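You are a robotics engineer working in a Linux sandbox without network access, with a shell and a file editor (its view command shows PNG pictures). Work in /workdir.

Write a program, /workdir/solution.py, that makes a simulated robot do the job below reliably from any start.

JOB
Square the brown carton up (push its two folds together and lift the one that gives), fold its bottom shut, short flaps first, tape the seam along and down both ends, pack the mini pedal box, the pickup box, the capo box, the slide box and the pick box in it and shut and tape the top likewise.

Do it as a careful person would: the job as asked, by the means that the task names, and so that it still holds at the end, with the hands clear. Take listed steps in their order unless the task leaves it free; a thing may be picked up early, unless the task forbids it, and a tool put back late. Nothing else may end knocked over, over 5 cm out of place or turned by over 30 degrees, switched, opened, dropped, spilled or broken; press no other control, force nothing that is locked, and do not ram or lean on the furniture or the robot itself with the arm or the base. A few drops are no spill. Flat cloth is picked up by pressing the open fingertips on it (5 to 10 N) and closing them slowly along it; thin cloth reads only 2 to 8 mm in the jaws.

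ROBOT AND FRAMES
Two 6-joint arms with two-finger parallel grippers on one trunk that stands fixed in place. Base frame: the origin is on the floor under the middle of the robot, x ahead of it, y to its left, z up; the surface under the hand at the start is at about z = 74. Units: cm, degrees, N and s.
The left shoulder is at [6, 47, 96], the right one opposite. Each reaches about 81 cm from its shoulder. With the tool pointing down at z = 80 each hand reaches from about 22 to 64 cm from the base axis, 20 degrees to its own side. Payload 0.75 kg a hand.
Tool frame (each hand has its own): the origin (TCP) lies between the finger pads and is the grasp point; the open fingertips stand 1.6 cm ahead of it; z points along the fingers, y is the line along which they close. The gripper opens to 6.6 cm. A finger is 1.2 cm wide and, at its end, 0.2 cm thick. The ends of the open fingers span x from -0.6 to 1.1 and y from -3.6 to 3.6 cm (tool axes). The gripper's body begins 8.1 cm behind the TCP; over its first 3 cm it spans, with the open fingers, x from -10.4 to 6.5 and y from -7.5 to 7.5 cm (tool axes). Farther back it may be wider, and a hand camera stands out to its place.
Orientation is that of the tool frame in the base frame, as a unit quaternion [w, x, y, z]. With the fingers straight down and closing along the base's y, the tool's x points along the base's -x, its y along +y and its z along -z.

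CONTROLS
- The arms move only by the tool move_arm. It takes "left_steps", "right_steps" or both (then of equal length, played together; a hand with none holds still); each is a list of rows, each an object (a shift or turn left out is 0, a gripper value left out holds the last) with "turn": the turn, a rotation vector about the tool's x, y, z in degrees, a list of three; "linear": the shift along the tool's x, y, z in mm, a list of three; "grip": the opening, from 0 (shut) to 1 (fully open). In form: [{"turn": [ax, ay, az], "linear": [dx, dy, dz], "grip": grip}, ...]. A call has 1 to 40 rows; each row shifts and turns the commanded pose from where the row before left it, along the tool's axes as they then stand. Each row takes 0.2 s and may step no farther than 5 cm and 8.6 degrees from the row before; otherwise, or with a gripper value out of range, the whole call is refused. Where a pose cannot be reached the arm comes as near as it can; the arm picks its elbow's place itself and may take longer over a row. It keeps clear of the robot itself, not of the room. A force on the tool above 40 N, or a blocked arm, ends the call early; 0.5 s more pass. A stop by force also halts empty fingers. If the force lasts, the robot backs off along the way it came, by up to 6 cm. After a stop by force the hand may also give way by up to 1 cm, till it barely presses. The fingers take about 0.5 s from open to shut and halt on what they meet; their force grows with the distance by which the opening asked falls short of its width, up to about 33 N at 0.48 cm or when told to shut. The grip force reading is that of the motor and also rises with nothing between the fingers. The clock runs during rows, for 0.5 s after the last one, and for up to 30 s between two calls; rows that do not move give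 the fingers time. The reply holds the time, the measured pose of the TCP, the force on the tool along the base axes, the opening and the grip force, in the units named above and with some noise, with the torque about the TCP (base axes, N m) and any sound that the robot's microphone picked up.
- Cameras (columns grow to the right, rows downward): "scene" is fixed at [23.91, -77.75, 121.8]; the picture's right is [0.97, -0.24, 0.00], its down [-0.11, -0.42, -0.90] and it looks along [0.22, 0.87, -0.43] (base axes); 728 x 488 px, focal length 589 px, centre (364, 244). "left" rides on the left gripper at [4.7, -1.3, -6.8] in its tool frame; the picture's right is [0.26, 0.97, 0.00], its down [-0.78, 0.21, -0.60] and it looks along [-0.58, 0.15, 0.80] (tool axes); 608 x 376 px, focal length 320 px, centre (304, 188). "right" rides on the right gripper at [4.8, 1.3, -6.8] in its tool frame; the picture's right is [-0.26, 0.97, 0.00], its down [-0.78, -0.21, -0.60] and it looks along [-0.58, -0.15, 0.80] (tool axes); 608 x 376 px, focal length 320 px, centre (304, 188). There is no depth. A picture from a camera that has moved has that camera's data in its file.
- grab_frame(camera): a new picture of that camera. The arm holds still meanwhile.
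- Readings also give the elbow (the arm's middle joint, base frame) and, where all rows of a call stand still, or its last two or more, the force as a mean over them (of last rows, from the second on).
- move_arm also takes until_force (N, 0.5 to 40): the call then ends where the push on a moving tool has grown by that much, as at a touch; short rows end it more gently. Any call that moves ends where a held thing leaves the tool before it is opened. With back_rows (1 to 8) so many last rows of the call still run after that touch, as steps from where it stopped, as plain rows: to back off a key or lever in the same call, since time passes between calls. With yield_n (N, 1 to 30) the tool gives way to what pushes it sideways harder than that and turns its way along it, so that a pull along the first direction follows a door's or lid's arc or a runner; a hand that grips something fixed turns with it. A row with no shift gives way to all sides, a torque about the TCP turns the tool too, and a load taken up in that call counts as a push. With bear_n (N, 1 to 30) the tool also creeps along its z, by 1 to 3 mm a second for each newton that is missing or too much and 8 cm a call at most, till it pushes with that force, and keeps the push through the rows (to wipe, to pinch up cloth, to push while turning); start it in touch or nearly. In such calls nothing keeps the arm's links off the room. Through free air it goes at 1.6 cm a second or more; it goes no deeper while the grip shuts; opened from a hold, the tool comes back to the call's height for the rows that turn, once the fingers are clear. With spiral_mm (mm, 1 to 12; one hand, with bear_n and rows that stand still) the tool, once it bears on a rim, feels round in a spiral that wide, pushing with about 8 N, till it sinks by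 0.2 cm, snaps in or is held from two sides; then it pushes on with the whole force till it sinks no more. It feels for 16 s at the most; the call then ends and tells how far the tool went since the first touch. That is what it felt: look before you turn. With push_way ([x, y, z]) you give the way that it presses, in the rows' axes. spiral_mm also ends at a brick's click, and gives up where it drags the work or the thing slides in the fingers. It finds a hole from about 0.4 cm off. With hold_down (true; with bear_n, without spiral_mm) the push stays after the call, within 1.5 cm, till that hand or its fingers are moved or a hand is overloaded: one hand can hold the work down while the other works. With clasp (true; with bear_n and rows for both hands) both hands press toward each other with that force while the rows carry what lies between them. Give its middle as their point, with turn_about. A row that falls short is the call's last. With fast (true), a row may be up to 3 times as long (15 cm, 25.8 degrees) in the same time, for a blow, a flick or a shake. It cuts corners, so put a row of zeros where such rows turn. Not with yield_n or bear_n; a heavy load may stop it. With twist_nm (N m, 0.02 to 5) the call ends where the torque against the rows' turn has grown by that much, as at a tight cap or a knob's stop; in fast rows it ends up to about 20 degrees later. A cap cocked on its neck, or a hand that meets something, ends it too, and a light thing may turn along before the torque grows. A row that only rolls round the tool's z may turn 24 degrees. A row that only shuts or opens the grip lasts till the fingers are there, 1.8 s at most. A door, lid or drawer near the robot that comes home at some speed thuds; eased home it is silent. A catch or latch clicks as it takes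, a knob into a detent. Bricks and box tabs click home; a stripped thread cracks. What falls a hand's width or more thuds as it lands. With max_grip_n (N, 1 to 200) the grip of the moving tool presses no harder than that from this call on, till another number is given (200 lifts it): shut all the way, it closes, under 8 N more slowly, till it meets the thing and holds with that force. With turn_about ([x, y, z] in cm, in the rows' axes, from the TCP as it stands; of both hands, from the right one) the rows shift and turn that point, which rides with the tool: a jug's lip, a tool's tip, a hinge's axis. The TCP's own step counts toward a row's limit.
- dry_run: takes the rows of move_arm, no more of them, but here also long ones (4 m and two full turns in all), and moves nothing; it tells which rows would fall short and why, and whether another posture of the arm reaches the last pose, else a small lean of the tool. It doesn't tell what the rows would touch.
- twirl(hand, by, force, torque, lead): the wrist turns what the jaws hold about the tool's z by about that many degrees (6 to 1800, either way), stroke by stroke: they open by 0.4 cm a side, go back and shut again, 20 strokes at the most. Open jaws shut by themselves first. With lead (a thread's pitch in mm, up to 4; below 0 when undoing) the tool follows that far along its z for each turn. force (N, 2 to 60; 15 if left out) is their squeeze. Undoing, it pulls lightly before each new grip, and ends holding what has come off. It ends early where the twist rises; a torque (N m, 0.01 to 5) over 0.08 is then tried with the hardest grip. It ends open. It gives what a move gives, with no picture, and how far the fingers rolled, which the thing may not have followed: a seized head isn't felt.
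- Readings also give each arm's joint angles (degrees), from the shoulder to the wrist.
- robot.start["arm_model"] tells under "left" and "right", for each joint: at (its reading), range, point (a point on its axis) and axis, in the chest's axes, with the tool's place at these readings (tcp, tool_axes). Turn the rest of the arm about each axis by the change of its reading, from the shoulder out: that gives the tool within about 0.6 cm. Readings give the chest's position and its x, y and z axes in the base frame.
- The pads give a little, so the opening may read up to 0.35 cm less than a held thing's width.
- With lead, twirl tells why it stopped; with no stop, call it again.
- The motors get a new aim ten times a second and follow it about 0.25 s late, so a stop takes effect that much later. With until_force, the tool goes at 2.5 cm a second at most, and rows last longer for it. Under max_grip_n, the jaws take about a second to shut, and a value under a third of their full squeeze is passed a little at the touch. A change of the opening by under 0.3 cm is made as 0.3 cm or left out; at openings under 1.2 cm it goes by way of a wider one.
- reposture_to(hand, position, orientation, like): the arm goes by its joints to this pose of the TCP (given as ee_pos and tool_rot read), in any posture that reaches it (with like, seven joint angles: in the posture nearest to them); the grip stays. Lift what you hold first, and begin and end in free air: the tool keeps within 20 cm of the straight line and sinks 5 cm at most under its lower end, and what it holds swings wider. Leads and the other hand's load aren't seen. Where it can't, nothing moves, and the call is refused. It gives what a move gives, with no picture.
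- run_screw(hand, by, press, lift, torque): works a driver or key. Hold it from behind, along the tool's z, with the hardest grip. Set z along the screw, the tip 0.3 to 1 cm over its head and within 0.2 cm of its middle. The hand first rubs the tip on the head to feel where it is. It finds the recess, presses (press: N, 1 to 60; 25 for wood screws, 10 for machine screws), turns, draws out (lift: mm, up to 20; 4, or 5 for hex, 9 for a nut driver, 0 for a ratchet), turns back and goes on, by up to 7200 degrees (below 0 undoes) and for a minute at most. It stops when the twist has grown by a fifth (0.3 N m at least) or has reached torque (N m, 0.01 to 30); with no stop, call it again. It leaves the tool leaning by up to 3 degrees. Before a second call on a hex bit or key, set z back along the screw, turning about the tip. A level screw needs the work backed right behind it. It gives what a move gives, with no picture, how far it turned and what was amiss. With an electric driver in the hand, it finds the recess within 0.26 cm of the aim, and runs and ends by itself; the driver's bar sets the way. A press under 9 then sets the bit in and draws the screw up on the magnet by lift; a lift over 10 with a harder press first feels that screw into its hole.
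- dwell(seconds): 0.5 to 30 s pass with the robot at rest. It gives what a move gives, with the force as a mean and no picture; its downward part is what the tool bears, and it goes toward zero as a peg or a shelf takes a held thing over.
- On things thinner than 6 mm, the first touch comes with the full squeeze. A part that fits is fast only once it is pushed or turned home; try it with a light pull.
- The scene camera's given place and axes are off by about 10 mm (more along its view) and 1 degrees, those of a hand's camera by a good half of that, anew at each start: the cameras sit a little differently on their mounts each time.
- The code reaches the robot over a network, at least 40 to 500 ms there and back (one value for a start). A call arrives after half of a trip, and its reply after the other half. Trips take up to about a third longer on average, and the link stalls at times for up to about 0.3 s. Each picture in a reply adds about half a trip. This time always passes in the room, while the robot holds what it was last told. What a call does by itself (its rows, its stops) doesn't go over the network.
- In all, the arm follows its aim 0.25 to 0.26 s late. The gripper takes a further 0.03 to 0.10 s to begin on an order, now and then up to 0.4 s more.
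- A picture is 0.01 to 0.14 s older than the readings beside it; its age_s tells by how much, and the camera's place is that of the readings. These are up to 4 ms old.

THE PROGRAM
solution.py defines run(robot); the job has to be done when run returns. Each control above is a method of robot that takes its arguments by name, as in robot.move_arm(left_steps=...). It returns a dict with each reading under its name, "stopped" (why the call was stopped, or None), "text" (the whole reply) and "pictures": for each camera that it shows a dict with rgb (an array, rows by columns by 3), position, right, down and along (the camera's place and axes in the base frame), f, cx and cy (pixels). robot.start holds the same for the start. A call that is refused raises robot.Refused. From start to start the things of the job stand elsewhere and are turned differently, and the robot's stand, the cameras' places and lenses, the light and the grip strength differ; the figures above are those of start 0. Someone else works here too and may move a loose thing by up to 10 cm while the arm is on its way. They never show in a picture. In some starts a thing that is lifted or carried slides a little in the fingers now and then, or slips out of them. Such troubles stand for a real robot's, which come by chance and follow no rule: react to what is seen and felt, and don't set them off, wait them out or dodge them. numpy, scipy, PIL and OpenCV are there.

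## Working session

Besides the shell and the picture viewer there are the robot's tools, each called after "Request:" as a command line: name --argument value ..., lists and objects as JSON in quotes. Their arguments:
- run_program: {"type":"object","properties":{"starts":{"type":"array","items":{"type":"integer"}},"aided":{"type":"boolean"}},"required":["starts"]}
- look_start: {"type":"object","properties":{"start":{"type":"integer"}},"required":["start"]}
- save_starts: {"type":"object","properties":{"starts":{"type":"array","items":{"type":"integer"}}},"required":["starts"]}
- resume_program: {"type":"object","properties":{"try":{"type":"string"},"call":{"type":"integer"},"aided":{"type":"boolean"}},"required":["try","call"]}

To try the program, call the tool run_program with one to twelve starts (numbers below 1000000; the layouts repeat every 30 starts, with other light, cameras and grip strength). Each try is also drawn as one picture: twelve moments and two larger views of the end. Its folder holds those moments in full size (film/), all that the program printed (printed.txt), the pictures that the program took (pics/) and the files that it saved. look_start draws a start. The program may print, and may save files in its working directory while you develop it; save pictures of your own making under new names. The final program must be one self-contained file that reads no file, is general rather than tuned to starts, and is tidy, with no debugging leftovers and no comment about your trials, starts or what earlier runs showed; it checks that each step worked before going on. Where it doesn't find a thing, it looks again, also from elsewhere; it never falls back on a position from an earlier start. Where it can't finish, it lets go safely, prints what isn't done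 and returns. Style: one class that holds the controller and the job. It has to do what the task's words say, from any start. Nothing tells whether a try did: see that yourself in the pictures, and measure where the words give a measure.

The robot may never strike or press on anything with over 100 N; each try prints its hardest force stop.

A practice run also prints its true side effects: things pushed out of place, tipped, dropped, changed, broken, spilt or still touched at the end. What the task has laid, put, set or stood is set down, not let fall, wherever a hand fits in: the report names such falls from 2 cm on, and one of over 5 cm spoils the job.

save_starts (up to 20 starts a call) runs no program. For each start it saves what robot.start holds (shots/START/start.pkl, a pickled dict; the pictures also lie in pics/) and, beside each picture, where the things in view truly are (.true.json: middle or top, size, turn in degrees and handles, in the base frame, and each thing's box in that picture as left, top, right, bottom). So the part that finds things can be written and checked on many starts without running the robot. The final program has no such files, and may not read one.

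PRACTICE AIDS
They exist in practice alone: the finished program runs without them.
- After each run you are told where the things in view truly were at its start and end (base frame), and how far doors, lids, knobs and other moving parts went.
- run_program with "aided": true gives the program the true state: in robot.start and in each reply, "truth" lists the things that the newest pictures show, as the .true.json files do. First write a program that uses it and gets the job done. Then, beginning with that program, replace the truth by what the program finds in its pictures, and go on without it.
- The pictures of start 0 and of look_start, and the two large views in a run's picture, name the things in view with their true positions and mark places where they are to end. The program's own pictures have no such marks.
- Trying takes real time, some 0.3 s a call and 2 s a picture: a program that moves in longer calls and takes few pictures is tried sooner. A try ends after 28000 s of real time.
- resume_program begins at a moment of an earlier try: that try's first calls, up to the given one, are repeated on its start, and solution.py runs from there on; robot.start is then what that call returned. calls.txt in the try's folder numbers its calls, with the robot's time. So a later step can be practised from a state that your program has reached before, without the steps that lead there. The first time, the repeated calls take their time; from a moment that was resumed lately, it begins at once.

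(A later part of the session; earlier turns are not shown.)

```bash
cd /workdir && cat src/d_control.py
```

```text
# The balls of a hand that may touch the work, and the clearance beyond which more is of no use.
TIP_BALLS, AMPLE = 16, 2.0
# How many candidate moves of each hand are paired up, and how often a step of the job is tried.
SHORTLIST, TRIES = 16, 12


def Move(pose, choices, course, opening, cost=0.0):
    """What a hand is to do: pose(*choices, *course) gives a path of tool frames for each choice."""
    return SimpleNamespace(pose=pose, choices=choices, course=course, opening=opening, cost=cost)


def at(poses, *course):
    """Each hand's frames for points of its course."""
    return {hand: pose(*course) for hand, pose in poses.items()}


def worth(room):
    """What so much clearance or slack is worth to the planner."""
    return np.minimum(room, AMPLE) + 10 * np.clip(room - 0.5, -0.5, 0)


class CartonPacker:
    """The controller of the two arms, and the job."""

    def __init__(self, robot):
        self.robot = robot
        self.reading = robot.start
        self.errors = {hand: np.zeros(12) for hand in HANDS}
        self.mount = {hand: invert(read_tool(hand, robot.start)) @ read_camera(robot.start['pictures'][hand])
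                      for hand in HANDS}
        self.command = {hand: read_tool(hand, robot.start) for hand in HANDS}
        self.aim = {hand: self.joints(hand) for hand in HANDS}
        self.drive = {hand: np.zeros(6) for hand in HANDS}
        self.opening = {hand: OPEN for hand in HANDS}
        # The hand that holds something; and of what it carries the names, the shape, and how to put it back.
        self.holder = self.load = None
        self.carton = self.gun = self.tray = self.leaflet = self.table = None
        self.gun_home = self.gun_in_hand = None
        self.boxes, self.doubted, self.taped, self.squeezes, self.passes = {}, {}, set(), 0, 0

    # ------------------------------------------------------------ the controller

    def joints(self, hand):
        """The true joint angles, from the last reading."""
        coarse, fine = read_joints(hand, self.reading), inverse(hand, read_tool(hand, self.reading))
        return (fine if np.abs(fine - coarse).max() < 0.3 else coarse) + self.errors[hand][:6]

    def tool(self, hand):
        return forward(hand, self.joints(hand))

    def aimed(self, hand):
        return forward(hand, self.aim[hand])

    def behind(self, hand):
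        """How far the tool stays from where it is aimed."""
        return norm(origin(self.tool(hand)) - origin(self.aimed(hand)))

    def width(self, hand):
        return self.reading[hand + '_grip_width']

    def command_for(self, hand, q, drive):
        """The frame to command so that the soft joints come to rest at q."""
        return forward(hand, q - self.errors[hand][:6] + lag(q, drive))

    def rows(self, hand, track):
        """Rows of move_arm along a track of joint angles, each with the state that it leads to."""
        command, q, drive = self.command[hand], self.aim[hand], self.drive[hand]
        for goal in track:
            drive, q = np.clip(drive + (goal - q) / 0.15, -1, 1), goal
            step = step_between(command, self.command_for(hand, q, drive))
            step[:3] *= min(1, 4.95 / (norm(step[:3]) + 1e-9))
            step[3:] *= min(1, 8.5 / (norm(step[3:]) + 1e-9))
            command = command @ step_frame(step)
            yield {'linear': (step[:3] * 10).tolist(), 'turn': step[3:].tolist()}, (command, q, drive)

    def play(self, tracks, openings=None, rest=0, free=False, **feel):
        """Runs joint tracks of equal length, and then `rest` rows that stand still.

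        After a move through free air the commanded frames are reckoned anew from the readings.
        """
        openings = dict(openings or {})
        count = max([len(track) for track in tracks.values()], default=0)
        tracks = {hand: list(tracks.get(hand, [self.aim[hand]] * count)) for hand in {*tracks, *openings}}
        for hand, track in tracks.items():
            track += [track[-1] if track else self.aim[hand]] * rest
        self.opening.update(openings)
        if openings.get(self.holder):
            self.holder = self.load = None
        done, count = 0, count + rest
        while done < count:
            steps = {hand: list(self.rows(hand, track[done:done + 40])) for hand, track in tracks.items()}
            for hand, opening in openings.items():
                steps[hand][0][0]['grip'] = min(1.0, opening / OPEN)
            openings = {}
            try:
                self.reading = self.robot.move_arm(**{hand + '_steps': [row for row, _ in steps[hand]] for hand in steps}, **feel)
            except self.robot.Refused as refusal:
                raise Trouble(f'a move was refused: {refusal}') from refusal
            stop, played = self.reading['stopped'], min(40, count - done)
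            row = re.search(r'row (\d+)', stop or '')
            played = max(1, min(played, int(row.group(1)))) if row else played
            for hand in steps:
                self.command[hand], self.aim[hand], self.drive[hand] = steps[hand][played - 1][1]
            done += played
            if self.holder and self.width(self.holder) < 0.1:
                stop, self.holder, self.load = f'what the {self.holder} hand held has slipped out', None, None
            if stop:
                self.command = {hand: read_tool(hand, self.reading) for hand in HANDS}
                if 'left the tool' in stop:
                    count += 1
                    for track in tracks.values():
                        track.append(track[-1])
                    continue
            elif 'out of reach' in self.reading['text']:
                stop = 'a hand fell short of its aim'
                self.command.update({hand: read_tool(hand, self.reading) for hand in tracks})
            if stop:
                for hand in HANDS:
                    self.aim[hand], self.drive[hand] = self.joints(hand), np.zeros(6)
                raise Trouble(stop)
        if free:
            for hand in tracks:
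                self.command[hand] = self.command_for(hand, self.joints(hand), self.drive[hand])

    def follow(self, paths, step=1.2, swing=6.0, **options):
        """Takes the tools together through their waypoints, at most `step` cm and `swing` degrees a row."""
        paths = {hand: join(self.aimed(hand), path) for hand, path in paths.items()}
        stations, shares = np.linspace(0, 1, max(len(path) for path in paths.values())), []
        for start, end in zip(stations, stations[1:]):
            legs = [step_between(part_way(path, start), part_way(path, end)) for path in paths.values()]
            count = int(max(max(norm(leg[:3]) / step, norm(leg[3:]) / swing) for leg in legs) + 0.999) or 1
            shares += list(np.linspace(start, end, count + 1)[1:])
        frames = {hand: [part_way(path, share) for share in shares] for hand, path in paths.items()}
        for hand in paths:
            if slack(hand, np.array(frames[hand])) < -0.15:
                raise Trouble(f'the {hand} arm cannot follow its path')
        self.play({hand: inverse(hand, np.array(frames[hand])) for hand in paths}, **options)

    def grip(self, **openings):
        self.play({}, openings, rest=3)

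    def holds(self, hand, width):
        return max(width - 0.5, 0.1) < self.width(hand) < width + 0.5

    def take_hold(self, hand, path, width, what):
        """Brings the open fingers round a thing and shuts them."""
        opening = self.opening[hand]
        self.follow({hand: path}, step=1.5, rest=1)
        self.grip(**{hand: 0})
        self.note('gripped', what, self.width(hand))
        if not self.holds(hand, width):
            self.grip(**{hand: opening})
            raise Trouble(f'{what} is not between the fingers')
        self.holder = hand

    def carry(self, names, solid, put_back):
        """Takes note of a thing that goes with the holding hand, given in the tool's frame."""
        self.load = SimpleNamespace(names=names, solid=solid, points=outline(solid, 4), put_back=put_back)

    def wait(self, seconds):
        self.reading = self.robot.dwell(seconds=seconds)

    def picture(self, hand):
        """A new picture of a hand's camera, with the frames of the tool and the camera."""
        picture = self.robot.grab_frame(camera=hand)['pictures'][hand]
        coarse, fine = read_joints(hand, self.reading), inverse(hand, read_camera(picture) @ invert(self.mount[hand]))
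        shot = SimpleNamespace(hand=hand, rgb=picture['rgb'], focal=picture['f'], mount=self.mount[hand],
                               centre=vec(picture['cx'], picture['cy']) - 0.5, opening=self.width(hand),
                               joints=fine if np.abs(fine - coarse).max() < 1 else coarse)
        self.place_shot(shot)
        other = OTHER[hand]
        shot.free, shot.edges = free_view(shot, *arm_balls(other, self.joints(other), hand_balls(other, self.width(other)))), None
        return shot

    def place_shot(self, shot):
        shot.tool = forward(shot.hand, shot.joints + self.errors[shot.hand][:6])
        shot.camera = camera_frame(shot, self.errors[shot.hand])

    # ------------------------------------------------------------ the planner

    def solids(self):
        """What stands about, by name."""
        solids = {'table': [block(shift(60, 0, TABLE - 10), 200, 300, 20)], 'platform': PLATFORM}
        for name, frame, solid in (('gun', self.gun, GUN_HEAD), ('handle', self.gun, GUN_HANDLE),
                                   ('tray', self.tray, TRAY), ('leaflet', self.leaflet, LEAFLET)):
            if frame is not None:
                solids[name] = moved(frame, solid)
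        if self.carton is not None:
            solids['carton'] = carton_solid(self.carton)
        solids.update({name: moved(frame, box_solid(name)) for name, frame in self.boxes.items()})
        return {name: solid for name, solid in solids.items() if not self.load or name not in self.load.names}

    @property
    def packed(self):
        """The boxes that are in the carton."""
        return [name for name, frame in self.boxes.items() if self.carton.lower[0] == 90
                and (np.abs(origin(invert(self.carton.frame) @ frame)) < (HALF_LENGTH, HALF_WIDTH, 9)).all()]

    def around(self, *skip):
        return [part for name, solid in self.solids().items() if name not in skip for part in solid]

    def balls(self, hand, opening=None, skip=()):
        """The balls of a hand, with those of what it carries."""
        balls = hand_balls(hand, self.opening[hand] if opening is None else opening)
        if self.load and hand == self.holder and self.load.names[0] not in skip:
            return np.vstack([balls, np.c_[self.load.points, np.full(len(self.load.points), 0.3)]])
        return balls

    @staticmethod
    def clearance(hand, q, balls, solids):
        """How far an arm keeps from the solids, and from those that only its fingertips may touch."""
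        centres, radii = arm_balls(hand, q, balls)
        low, high = centres.reshape(-1, 3).min(0), centres.reshape(-1, 3).max(0)
        nearest = np.full(q.shape[:-1], 9.0)
        for solid, first in zip(solids, (0, TIP_BALLS)):
            near = [(frame, half) for frame, half in solid
                    if norm(origin(frame) - np.clip(origin(frame), low, high)).min() < norm(half) + 8]
            nearest = np.minimum(nearest, (distance(centres[..., first:, :], near) - radii[first:]).min(-1))
        return nearest

    @staticmethod
    def apart(q, balls):
        """How far the two arms keep from each other, less the room that the robot insists on."""
        (a, radii_a), (b, radii_b) = (arm_balls(hand, q[hand], balls[hand]) for hand in HANDS)
        squares = (a * a).sum(-1)[..., None] + (b * b).sum(-1)[..., None, :] - 2 * a @ np.swapaxes(b, -1, -2)
        return (np.sqrt(np.maximum(squares, 0)) - radii_a[:, None] - radii_b).min((-1, -2)) - 2

    def judge(self, hand, paths, opening, cost, mind_other, touch=(), skip=(), **instead):
        """The best candidate paths: for each its score, the least clearance or slack that it leaves, and its index.

        The fingertips may touch the solids named in `touch`, those in `skip` do not count, and
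        further arguments replace solids by name. Hopeless candidates are not looked at closely.
        """
        solids = {name: solid for name, solid in {**self.solids(), **instead}.items() if name not in skip}
        groups = [[part for name in solids if (name in touch) == touched for part in solids[name]]
                  for touched in (False, True)]
        balls, other = self.balls(hand, opening, skip), OTHER[hand]
        cost, rooms = np.ravel(cost) + np.zeros(len(paths)), slack(hand, paths)
        best = []
        for batch in np.array_split(np.argsort(cost - worth(rooms)), len(paths) * paths.shape[1] // 400 + 1):
            if not len(batch) or len(best) == SHORTLIST and worth(rooms[batch[0]]) - cost[batch[0]] < max(best[-1][0], -25):
                break
            q = inverse(hand, paths[batch])
            room = self.clearance(hand, q, balls, groups)
            if mind_other:
                room = np.minimum(room, self.apart({hand: q, other: self.aim[other]}, {hand: balls, other: self.balls(other)}))
            room = np.minimum(room.min(-1), rooms[batch])
            best = sorted(best + list(zip(worth(room) - cost[batch], room, batch)), reverse=True)[:SHORTLIST]
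        return best

    def weigh(self, moves, mind_other=True, **options):
        """The best choice for the move of one hand, or for those of both together, and the room that it leaves."""
        paths = {hand: move.pose(*move.choices, *move.course) for hand, move in moves.items()}
        ranked = [self.judge(hand, paths[hand], move.opening, move.cost, mind_other and len(moves) == 1, **options)
                  for hand, move in moves.items()]
        balls = {hand: self.balls(hand, move.opening) for hand, move in moves.items()}
        best = SimpleNamespace(score=-np.inf)
        for entries in itertools.product(*ranked):
            scores, rooms, indices = zip(*entries)
            if sum(scores) > best.score:
                q = {hand: inverse(hand, paths[hand][i]) for hand, i in zip(moves, indices)}
                gap = self.apart(q, balls).min() if len(moves) == 2 else AMPLE
                score = sum(scores) + worth(gap + 1) - AMPLE + min(worth(gap), 0)
                if score > best.score:
                    best = SimpleNamespace(score=score, room=min(*rooms, gap), poses={
                        hand: partial(move.pose, *[column[i] for column in move.choices])
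                        for (hand, move), i in zip(moves.items(), indices)})
        return best

    def plan(self, purpose, *variants, **options):
        """For each hand, the function from points of its course to frames, in the best of the variants."""
        best = max((self.weigh(moves, **options) for moves in variants), key=lambda found: found.score)
        if best.room < 0.1:
            raise NoRoom(f'there is no room to {purpose}')
        return best.poses

    @staticmethod
    def joint_track(hand, stations, step=3.6, swing=7.5):
        """Joint angles from station to station, so close that each makes a row."""
        track = []
        for start, goal in zip(stations, stations[1:]):
            tools = forward(hand, start + (goal - start) * np.linspace(0, 1, 9)[:, None])
            change = invert(tools[:-1]) @ tools[1:]
            turned = np.degrees(np.arccos(np.clip(np.trace(change, axis1=1, axis2=2) / 2 - 1, -1, 1)))
            count = int(max(8 * norm(origin(change)).max() / step, 8 * turned.max() / swing,
                            np.abs(goal - start).max() / 9)) + 1
            track += list(start + (goal - start) * np.arange(1, count + 1)[:, None] / count)
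        return np.array(track)

    def route(self, hand, goal, balls, other_q):
        """A clear track to a goal, by way of raised poses where need be, or None."""
        start, solids, other, legs = self.aim[hand], [self.around()], OTHER[hand], {}

        def room(q):
            return np.minimum(self.clearance(hand, q, balls, solids),
                              self.apart({hand: q, other: other_q}, {hand: balls, other: self.balls(other)}))

        def stations(q):
            up, back, inward = grid((0, 7, 15, 26), (0, 8), (0, 12))
            home = unit((SHOULDER[hand] + vec(20, 0, 0) - origin(forward(hand, q))) * vec(1, 1, 0))
            tools = shift(inward * home[0], inward * home[1], up) @ forward(hand, q) @ shift(0, 0, -back)
            return [q] + list(inverse(hand, tools[1:][slack(hand, tools[1:]) > 0])[:, 0])

        def clear(a, b):
            key = (*a, *b)
            if key not in legs:
                track = self.joint_track(hand, [a, b], 2.0, 5.0)
                places = origin(forward(hand, track))
                need = np.minimum.reduce([np.full(len(track), 2.5)] + [
                    level + norm(places - place) / 6 for level, place in ends])
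                legs[key] = (room(track) >= need).all()
            return legs[key]

        ends = [(room(q) - 0.4, origin(forward(hand, q))) for q in (start, goal)]
        ways = [[start, a, b, goal] for a in stations(start) for b in stations(goal)]
        ways += [[start, a, REST[hand], b, goal] for _, a, b, _ in ways]
        for way in sorted(ways, key=lambda way: norm(np.diff(way, axis=0) * vec(2, 2, 1.5, 1, 1, 0.7)).sum()):
            way = [start] + [b for a, b in zip(way, way[1:]) if b is not a]
            if all(clear(a, b) for a, b in zip(way, way[1:])):
                return self.joint_track(hand, way)
        return None

    def travel(self, goals, openings=None, rest=0):
        """Takes the hands through free air to frames or to joint angles, together where they can."""
        goals = {hand: goal if goal.ndim == 1 else inverse(hand, goal) for hand, goal in goals.items()}
        balls = {hand: self.balls(hand, max(self.opening[hand], (openings or {}).get(hand, 0))) for hand in HANDS}
        for order in itertools.permutations(goals):
            where, tracks = dict(self.aim), {}
            for hand in order:
                tracks[hand] = self.route(hand, goals[hand], balls[hand], where[OTHER[hand]])
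                if tracks[hand] is None:
                    break
                where[hand] = goals[hand]
            else:
                count = max(len(track) for track in tracks.values())
                even = {hand: track[np.minimum(np.arange(count), len(track) - 1)] for hand, track in tracks.items()}
                gaps = self.apart({**self.aim, **even}, balls)
                if len(tracks) == 1 or gaps.min() > min(3, gaps[-1] - 0.2):
                    return self.play(even, openings, rest, free=True)
                for hand in order:
                    self.play({hand: tracks[hand]}, openings if hand == order[0] else None, rest, free=True)
                return None
        raise Trouble('there is no clear way for the ' + ' and '.join(goals) + ' hand')

    def park(self, *hands):
        self.travel({hand: REST[hand] for hand in hands})

    def back_off(self, hand):
        """Draws a hand straight away from whatever it is near."""
        def room(paths):
            q, balls = {**self.aim, hand: inverse(hand, paths)}, {each: self.balls(each) for each in HANDS}
            return np.minimum(self.clearance(hand, q[hand], balls[hand], [self.around()]), self.apart(q, balls))

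        self.aim[hand] = self.joints(hand)
        self.command[hand] = self.command_for(hand, self.aim[hand], self.drive[hand])
        back, aside, bearing, up = grid((0, 4, 10), (0, 4), range(0, 360, 45), (0, 4, 10))
        back, aside, up = (length * vec(0.1, 0.3, 0.6, 1) for length in (back, aside, up))
        paths = shift(aside * cos(bearing), aside * sin(bearing), up) @ self.tool(hand) @ shift(0, 0, -back)
        score = np.minimum(room(paths), 4).sum(1) + 20 * np.minimum(slack(hand, paths), 0) - (back + 2 * aside + up)[:, -1] / 40
        self.follow({hand: paths[score.argmax()]}, step=1.5, free=True)

    def begin(self, poses, opening, *course):
        """Takes the hands through free air to a point of their course at the carton, and sees that it is still there."""
        self.travel({hand: path[0] for hand, path in at(poses, *course).items()}, dict.fromkeys(poses, opening), rest=1)
        self.check_carton([self.picture(hand) for hand in poses])
```

```bash
cd /workdir && cat src/g_carton.py src/i_pack.py
```

```text
    # ------------------------------------------------------------ standing it up and closing it

    def room_for(self, frames, points, *skip):
        """How far a thing, given by points in its frame, keeps from the rest along each of its paths."""
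        return distance(apply(frames, points), self.around('table', *skip)).min((-1, -2))

    def footing(self, frames):
        """How freely and how fully the carton stands on the table along each of these paths."""
        foot = np.unique(outline([block(shift(0, 0, TABLE + 0.6 - frames[0, 0, 2, 3]), 22.8, 16.8, 0)], 1.2), axis=0)
        return np.minimum(self.room_for(frames, foot, 'carton', *self.packed) - 1,
                          apply(frames, foot)[..., 0].min((1, 2)) - self.table.near + 3)

    @staticmethod
    def handiness(frames):
        """How well the left hand reaches the flaps of the carton at each of these places."""
        return (73.5 - norm((origin(frames) - SHOULDER['left'])[:, -1, :2])) / 2

    def taping_room(self, frames):
        """The room for the right arm and the gun along the seam of the carton at each of these places."""
        gun_in_hand = invert(gun_grip(GUN_DROOP))
        tools, head = seam_tools(frames[:, -1:], gun_in_hand, *SEAM), outline(moved(gun_in_hand, GUN_HEAD), 6)
        return np.minimum.reduce([slack('right', tools), distance(apply(tools, head), PLATFORM).min((1, 2)) + 1.5,
                                  self.room_for(tools, head, 'carton', 'platform', 'gun', 'handle', *self.packed)])

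    def homing_room(self, frames):
        """The room that the packed carton, at each of these places, leaves for putting the gun back."""
        if not self.packed:
            return np.full(len(frames), AMPLE)
        points = apply(self.gun_home, outline(GUN_HEAD + GUN_HANDLE))
        return distance(apply(invert(frames[:, -1]), points), [block(np.eye(4), 23, 17, 30)]).min(-1) - 1

    def best_place(self, paths, wish, margins, cost=0.0):
        """Which of the carton's paths best keeps the margins and ends near the wished x, y and yaw."""
        x, y, yaw = paths[:, -1, 0, 3], paths[:, -1, 1, 3], yaw_of(paths[:, -1])
        cost, best = np.ravel(cost) + np.hypot(x - wish[0], (y - wish[1]) / 1.5) + np.abs(yaw - wish[2]) / 5, (-np.inf,)
        for batch in np.array_split(np.argsort(cost), 30):
            if 15 - cost[batch[0]] > best[0]:
                room = np.minimum.reduce([margin(paths[batch]) for margin in (self.footing, *margins)])
                best = max(best, *zip(10 * np.minimum(room, 1.5) - cost[batch], batch))
        return best[1]

    def choose_place(self, height, wish, *margins):
        x, y, yaw = grid(range(-9, 9), np.arange(-13.5, 8, 1.5), range(-30, 16, 5))
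        places = stand(wish[0] + x, wish[1] + y, height, wish[2] + yaw)
        return places[self.best_place(places, wish, margins), 0]

    def closing_place(self, height):
        """Where both hands reach the flaps, and the gun has room along the seam."""
        return self.choose_place(height, TAPING, self.taping_room, self.handiness, self.homing_room)

    def stand_up(self, goal):
        """Takes the lying carton by its uppermost near flap, and stands it on its other end."""
        start, carton = self.carton.frame, self.carton
        heading, points = yaw_of(start), outline(carton_solid(changed(carton, frame=np.eye(4))))

        def carried(half_turns, lift, share):
            tilt, moving = 90 * np.clip(1.1 - share / 0.6, 0, 1), np.clip((share - 0.1) / 0.8, 0, 1)
            height = (goal[2, 3] - TABLE) * cos(tilt) + (start[2, 3] - TABLE) * sin(tilt)
            x, y = (start[k, 3] + (goal[k, 3] - start[k, 3]) * moving for k in (0, 1))
            yaw = heading + (yaw_of(goal) + 180 * half_turns - heading) * np.clip((share - 0.2) / 0.7, 0, 1)
            return stand(x, y, TABLE + height + lift * np.minimum(1, 10 * np.minimum(share, 1 - share)), yaw) @ turn('x', tilt)

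        def pinch(half_turns, lift, along, skew, pitch, roll, share, back=0):
            flap = flap_frame(changed(carton, frame=carried(half_turns, lift, share)), 2, -pitch * np.clip(1 - 4 * share, 0, 1))
            return flap @ shift(along, 0, FLAP - 2.3) @ turn('y', 180 + skew) @ turn('z', roll) @ shift(0, 0, -back)

        choices = grid((-1, 0, 1), (3, 10), (-5, 0, 5), range(-50, 51, 20), (0, 7, 14), (0, 180))
        half_turns, lift, along, skew, pitch, _ = choices
        shares = np.linspace(0, 1, 11)
        tight = np.clip(1.5 - self.room_for(carried(half_turns, lift, shares[1:-1]), points, 'carton'), 0, 9)[:, None]
        cost = 2 * tight + lift / 30 + np.abs(along) / 8 + np.abs(skew) / 100 + pitch / 14 + np.abs(half_turns) / 5
        move = Move(pinch, choices, (np.r_[0, shares, 1], np.r_[7, 0 * shares, 7]), 4, cost)
        self.park('left')
        pinch = self.plan('stand the carton up', {'right': move}, skip=('carton',))['right']
        self.begin({'right': pinch}, 4, 0, 7)
        self.take_hold('right', pinch(0), CARD, 'the flap')
        self.carton = changed(carton, frame=goal)
        self.follow({'right': pinch(np.linspace(0, 1, 41))}, step=1.8, rest=2)
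        self.note('stood', self.width('right'))
        self.grip(right=4)
        self.follow({'right': pinch(1, 8)}, step=2, free=True)

    @staticmethod
    def clasp_moves(way, place, tilts, rolls):
        """Both hands' ways to clasp the carton's ends at a place on them, and to take it along a way.

        The way gives the carton's frames for shares of it. Only fingertips that meet the card
        squarely hold on it, so the hands tilt as little as they can.
        """
        def clasp(end, first, last, roll, share, gap=0, up=0):
            tilt = first + (last - first) * np.minimum(1.4 * share, 1)
            tips = shift(0, *place) @ turn('z', end) @ shift(HALF_LENGTH + CARD + 0.6 * sin(tilt) + gap)
            return shift(0, 0, up) @ way(share) @ tips @ lean(180, 90 - tilt) @ turn('z', roll * cos(end)) @ TIPS

        first, last, _ = choices = grid(tilts, tilts, rolls)
        shares = np.linspace(0, 1, 13)
        course = np.r_[0, shares, 1], np.r_[2.5, 0 * shares, 2.5], np.r_[5, 0 * shares, 5]
        cost = (first + last) / 100 + 2 * (np.maximum(first, last) > 5)
        return {hand: Move(partial(clasp, end), choices, course, 5.8, cost) for hand, end in zip(HANDS, (180, 0))}

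    def clasp_carton(self, purpose, way, moves, force):
        def squeezed(shares):
            return {hand: pressed(hand, tools, push * way(shares)[..., :3, 0])
                    for (hand, tools), push in zip(at(poses, shares).items(), (force, -force))}

        poses = self.plan(purpose, moves, skip=('carton', *self.packed))
        self.begin(poses, 5.8, 0, 2.5, 5)
        self.follow(at(poses, 0, vec(2.5, 0.5)), step=1.5)
        self.follow(squeezed(vec(0)), step=0.5, rest=1)
        self.note('clasped')
        self.follow(squeezed(np.linspace(0, 0.5, 16)), step=1.5)
        self.note('half')
        self.follow(squeezed(np.linspace(0.5, 1, 16)), step=1.5, rest=1)
        self.note('carried')
        self.follow(at(poses, 1, vec(0.5, 2.5, 2.5), vec(0, 0, 5)), free=True)

    def shunt_carton(self, wish, *margins):
        """Slides the standing carton toward a wished place.

        Slanting fingertips slip sideways on card; so it goes mostly lengthwise, and turns only a little at a time.
        """
        start = self.carton.frame

        def way(first, turned, second, aside, share):
            a, b, c = (np.clip(3 * share - k, 0, 1) for k in range(3))
            return start @ shift(first * a) @ turn('z', turned * b) @ shift(second * c, aside * c)

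        first, _, second, aside = choices = grid(range(-10, 11, 2), range(-28, 29, 2), range(-10, 11, 2), (-2.5, 0, 2.5))
        cost = (np.abs(first) + np.abs(second)) / 6 + np.abs(aside) / 1.5
        best = self.best_place(way(*choices, vec(1, 1.5, 2, 3) / 3), wish, margins, cost)
        way = partial(way, *[column[best, 0] for column in choices])
        self.clasp_carton('move the carton', way, self.clasp_moves(way, (0, 2.5), (0, 3, 25, 35, 45, 55, 62), (0, 180)), 7)
        self.place_carton(changed(self.carton, frame=way(1.0)))

    def tip_over(self):
        """Lays the carton on its far wall."""
        start = self.carton.frame

        def way(ground, share):
            tilt = np.interp(share, (0.1, 0.9), (0, 90))
            height = (ON_FLAPS - TABLE) * cos(tilt) + (HALF_WIDTH + CARD) * sin(tilt) + np.interp(share, (0, 0.1, 0.9, 1), (0, 2, 2, 0))
            return glide(start @ shift(0, 0, TABLE - start[2, 3]), ground, tilt / 90) @ shift(0, 0, height) @ turn('x', -tilt)

        def moves(ground):
            return self.clasp_moves(partial(way, ground), (-4, 0), (0, 3), range(-60, 1, 15))

        ground = max(stand(38, vec(-14, -17, -20, -23), TABLE, -90),
                     key=lambda ground: self.weigh(moves(ground), skip=('carton',)).score + ground[1, 3] / 20)
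        self.clasp_carton('tip the carton over', partial(way, ground), moves(ground), 10)
        self.carton = changed(lying_carton(ground, 90), lower=[90] * 4)

    def turn_over(self):
        """Does what is next to bring the taped end down: lining the carton up, tipping it, or standing it up."""
        if lying(self.carton):
            self.stand_up(self.packing_place())
        else:
            try:
                self.tip_over()
            except NoRoom:
                self.shunt_carton(TIPPING, lambda paths: 1.5 - np.abs(yaw_of(paths[:, -1]) - TIPPING[2]) / 8)

    def flap_tip(self, k, angle, reach, out, up, along=0):
        """A level frame where fingertips meet an upper flap's outer face, with x toward that face.

        While the flap is steep, they meet its edge with their tapered sides.
        """
        carton = changed(self.carton, shear=90)
        tip = origin(flap_frame(carton, k, angle) @ shift(along * (1 - k // 2 * 2), -0.4, reach))
        early = (FLAP - reach) * np.maximum(0.3 * cos(angle) - sin(angle), 0)
        return stand(tip[..., 0], tip[..., 1], tip[..., 2] + up, yaw_of(wall_frame(carton, k)) + 90) @ shift(-early - out)

    def with_flaps(self, walls, angles):
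        """The carton with some of its upper flaps at an angle, or going through several."""
        return changed(self.carton, upper=[angles if k in walls else a for k, a in enumerate(self.carton.upper)])

    def fold_short_flaps(self):
        """Pushes both short flaps in together, and so far down that they come to rest about level."""
        first = min(self.carton.upper[1::2])

        def push(k, tilt, slant, more, roll, angle, out=0, up=0):
            tip = self.flap_tip(k, angle, np.interp(angle, (60, 120, 150), (6, 4.5, 3.5)), out, up)
            return tip @ turn('x', tilt) @ lean(0, slant + more * np.interp(angle, (90, 135), (1, 0))) @ turn('z', roll) @ TIPS

        tilt, slant, more, roll = choices = grid((-18, -9, 0, 9, 18), (3, 8, 13, 17, 22), (0, 18), (-90, 0, 90, 180))
        # Leaning farther, the finger's tapered side would meet the crease.
        cost = 9 * (slant > np.select([roll == 0, roll == 180], [22, 17], 13)) + np.abs(tilt) / 40 + slant / 60
        course = np.maximum(vec(0, 0, 0, 50, 95, 142), first), vec(2.5, 2.5, 0, 0, 0, 0), vec(6, 0, 0, 0, 0, 0)
        moves = {hand: Move(partial(push, k), choices, course, 0, cost) for hand, k in zip(HANDS, (3, 1))}
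        poses = self.plan('fold the short flaps', moves, touch=('carton',), skip=self.packed,
                          carton=carton_solid(self.with_flaps((1, 3), course[0])))
        self.begin(poses, 0, first, 2.5, 6)
        self.follow(at(poses, first, vec(2.5, 0)), step=1.5)
        self.follow(at(poses, ramp(first, 165, count=20)), step=1)
        self.wait(10)
        self.note('shorts')
        self.follow(at(poses, ramp(165, 60, count=7)), step=1.5)
        self.follow(at(poses, 60, 2, 6), step=2.5, free=True)
        self.carton = changed(self.with_flaps((1, 3), 84), shear=90)

    def fold_long_flaps(self):
        """Pushes both long flaps shut together, and holds them till their creases have set."""
        first = min(self.carton.upper[::2])

        def push(k, along, bearing, slant, roll, angle, out=0, up=0):
            return self.flap_tip(k, angle, 6.2, out, up, along) @ lean(bearing, slant) @ turn('z', roll) @ TIPS

        bearing, slant, roll = choices = grid(range(-140, 141, 20), (12, 22, 32, 44, 54), (-90, 0, 90, 180))
        course = np.maximum(vec(0, 0, 0, 45, 90), first), vec(1.2, 1.2, 0, 0, 0), vec(5, 0, 0, 0, 0)
        cost = np.abs(bearing) / 300 + np.maximum(15 - slant * cos(bearing), 0) / 15 + (roll % 180) / 300
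        variants = [{hand: Move(partial(push, k, along), choices, course, 0, cost - along / 40) for hand, k in zip(HANDS, (2, 0))}
                    for along in (0, -4, -7.5)]
        poses = self.plan('fold the long flaps', *variants, touch=('carton',), skip=self.packed,
                          carton=carton_solid(self.with_flaps((0, 2), course[0])))
        self.begin(poses, 0, first, 1.2, 5)
        self.follow(at(poses, first, vec(1.2, 0)), step=1.5)
        # The long flaps wedge on the corners of the short ones, which give way only slowly.
        for angle in range(int(first) + 15, 66, 8):
            self.follow(at(poses, angle), step=0.8, rest=1)
            for _ in range(5):
                if sum(self.behind(hand) for hand in HANDS) < 2.4:
                    break
                self.wait(2)
            self.note('half', angle)
        self.follow({hand: join(poses[hand](ramp(66, 88)), pressed(hand, tools, vec(0, 0, -13))) for hand, tools in at(poses, 92).items()}, step=1)
        self.wait(10)
        self.note('bent')
        self.follow(at(poses, ramp(88, 35)), step=1.5)
        self.follow(at(poses, 35, 1, 5), step=2.5, free=True)
        self.carton = self.with_flaps((0, 2), 53)

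    # ------------------------------------------------------------ packing

    def staging_room(self, cartons):
        """Places on the table where a box can change hands, and the room that each has beside each opened carton."""
        x, y = grid(np.arange(24, 50, 1.5), np.arange(-14, 20, 1.5))
        places = np.c_[x, y, np.full(len(x), TABLE + 1)]
        reach = np.minimum(*[62 - norm(places[:, :2] - SHOULDER[hand][:2]) for hand in HANDS])
        room = np.minimum.reduce([reach / 2, x[:, 0] - self.table.near - 4, distance(places, self.around('table', 'carton', *BOXES)) - 5])
        shadow = [block(shift(0, -2.5), 23, 22, 99)]
        return places, np.minimum(room, (distance(apply(invert(cartons), places), shadow) - 8) / 2)

    def packing_place(self):
        """Where the carton is to stand so that the boxes can change hands to the left of it."""
        return self.choose_place(ON_BOTTOM, PACKING, lambda paths: self.staging_room(paths[:, -1])[1].max(-1))

    def flap_move(self, goal, bent):
        """The right hand's ways to pinch the near long flap deeply, draw the carton to the goal by it and bend it."""
        start, first = self.carton.frame, self.carton.upper[0]

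        def pinch(along, skew, roll, depth, share, angle, back=0):
            flap = flap_frame(changed(self.carton, frame=glide(start, goal, share)), 0, angle)
            return flap @ shift(along, 0, depth) @ turn('y', 180 + skew) @ turn('z', roll) @ TIPS @ shift(0, 0, -back)

        along, skew, _, depth = choices = grid(range(-6, 7, 3), range(-60, 61, 10), (0, 180), (1.5, 2.5, 3.5))
        course = vec(0, 0, 0.5, 1, 1, 1), vec(first, first, first, first, (first + bent) / 2, bent), vec(8, 0, 0, 0, 0, 0)
        move = Move(pinch, choices, course, 3.5, np.abs(along) / 8 + np.abs(skew) / 100 + depth / 3)
        return move, carton_solid(changed(self.with_flaps((0,), course[1]), frame=glide(start, goal, course[0])))

    def work_flap(self, goal, bent, rest, press):
        """Draws the open carton to a goal by its near long flap, and holds that bent till its crease has set."""
        first, (move, solid) = self.carton.upper[0], self.flap_move(goal, bent)
        self.park('left')
        pinch = self.plan('take the carton by its flap', {'right': move}, skip=self.packed, carton=solid)['right']
        self.begin({'right': pinch}, 3.5, 0, first, 8)
        self.take_hold('right', pinch(0, first), CARD, 'the flap')
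        self.follow({'right': pinch(ramp(0, 1), first)}, step=1)
        self.place_carton(changed(self.carton, frame=goal))
        self.note('towed')

        def bend(*angles):
            crease = flap_frame(self.carton, 0, ramp(*angles, count=8))
            self.follow({'right': pressing('right', pinch(1, ramp(*angles, count=8)), crease, vec(0, 0, -press))}, step=1, swing=4)

        bend(first, first)
        bend(first, (first + bent) / 2)
        self.note('half')
        bend((first + bent) / 2, bent)
        self.note('bent')
        self.wait(10)
        self.note('bent')
        bend(bent, rest)
        self.follow({'right': pinch(1, rest)}, rest=1)
        self.grip(right=3.5)
        self.follow({'right': pinch(1, rest, 8)}, step=2, free=True)
        self.carton = self.with_flaps((0,), rest)

    @staticmethod
    def box_move(name, start, goal, high):
        """A hand's ways to take a box by its sides and to set it down at the goal."""
        _, width, height = BOXES[name].size

        def hold(slant, roll, half_turn, tilt_start, tilt_goal, box, placed, up=0, back=0):
            tilt = np.where(placed, tilt_goal, tilt_start)
            tips = shift(0, 0, max(height / 2 - 1.9, 1 - height / 2)) @ lean(0, slant) @ turn('z', roll) @ shift(back / 2, 0, -back)
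            return shift(0, 0, up + width / 2 * np.abs(sin(tilt))) @ box @ turn('z', half_turn * placed) @ turn('x', tilt) @ tips @ TIPS

        slants, tilts = (-45, -33, -24, -17, -9, 0, 9, 17, 24, 33, 45), (-24, -20, -16, -8, 0, 8, 16, 20, 24)
        slant, _, _, tilt_start, tilt_goal = choices = grid(slants, (0, 180), (0, 180), (-15, -8, 0, 8, 15), tilts)
        cost = np.abs(slant) / 60 + np.abs(tilt_start) / 9 + np.abs(tilt_goal) / 30
        course = np.array([start] * 3 + [goal] * 2), vec(0, 0, 0, 1, 1), vec(4, 0, 9, high, 0), vec(6, 0, 0, 0, 0)
        return Move(hold, choices, course, width + 1, cost)

    def spot_of(self, name):
        along, across, above = BOXES[name].spot
        return self.carton.frame @ stand(along, across, 1.5 * CARD - HINGE_HEIGHT[0] + above + BOXES[name].size[2] / 2, 90)

    def box_options(self, name):
        return {'skip': (name, *self.packed), 'touch': ('table', 'tray', 'carton'), 'mind_other': False}

    def transfer(self, hand, name, goal, high):
        """Picks a box up and sets it down."""
        def set_down(place, placed, above):
            self.travel({hand: hold(place, placed, above)[0]}, rest=1)
            if placed and hand == 'right':
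                self.check_carton([self.picture(hand)])
            self.boxes[name] = place
            self.follow({hand: hold(place, placed, vec(above / 2 + 1, 2))}, step=2)
            self.follow({hand: hold(place, placed, 0)}, step=0.7, rest=1)
            self.note('down', name)
            self.grip(**{hand: width + 0.7})
            self.follow({hand: hold(place, placed, vec(2, above))}, step=1.5, free=True)

        width, move = BOXES[name].size[1], self.box_move(name, self.boxes[name], goal, high)
        hold = self.plan(f'move the {name}', {hand: move}, **self.box_options(name))[hand]
        self.park(OTHER[hand])
        self.travel({hand: hold(self.boxes[name], 0, 4, 6)[0]}, {hand: min(width + 2.4, OPEN)}, rest=1)
        self.check_box(name, [self.picture(hand)])
        start = self.boxes[name]
        self.take_hold(hand, hold(start, 0, vec(5, 0)), width - 0.1, f'the {name}')
        self.carry((name,), moved(invert(hold(start, 0)[0]) @ start, box_solid(name)), partial(set_down, start, 0, 9))
        self.follow({hand: hold(start, 0, 9)}, step=2, free=True)
        set_down(goal, 1, high)

    def staging_spot(self, name):
        """Where the left hand is to put a box, so that the right one can take it."""
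        places, room = self.staging_room(self.carton.frame)
        x, y, _ = places[np.argmax(room)]
        ranked = []
        for spot in stand(x, y, TABLE + BOXES[name].size[2] / 2, np.arange(0, 180, 30)):
            bring = self.weigh({'left': self.box_move(name, self.boxes[name], spot, 7)}, **self.box_options(name))
            pack = self.weigh({'right': self.box_move(name, spot, self.spot_of(name), 17)}, **self.box_options(name))
            if min(bring.room, pack.room) >= 0.1:
                ranked.append((bring.score + pack.score + worth(self.room_for(spot[None], outline(box_solid(name)), name)), spot))
        if not ranked:
            raise NoRoom(f'there is no place for the {name} to change hands')
        return max(ranked, key=lambda entry: entry[0])[1]

    def pack(self, name):
        """Does what is next to get a box packed: making way for the hand, bringing the box near, or setting it in."""
        if self.carton.upper[0] < -28:
            with suppress(NoRoom):
                return self.transfer('right', name, self.spot_of(name), 17)
            with suppress(NoRoom):
                return self.transfer('left', name, self.staging_spot(name), 7)
        self.work_flap(self.packing_place(), -85, -40, 15)
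        return self.look_at_carton()
```

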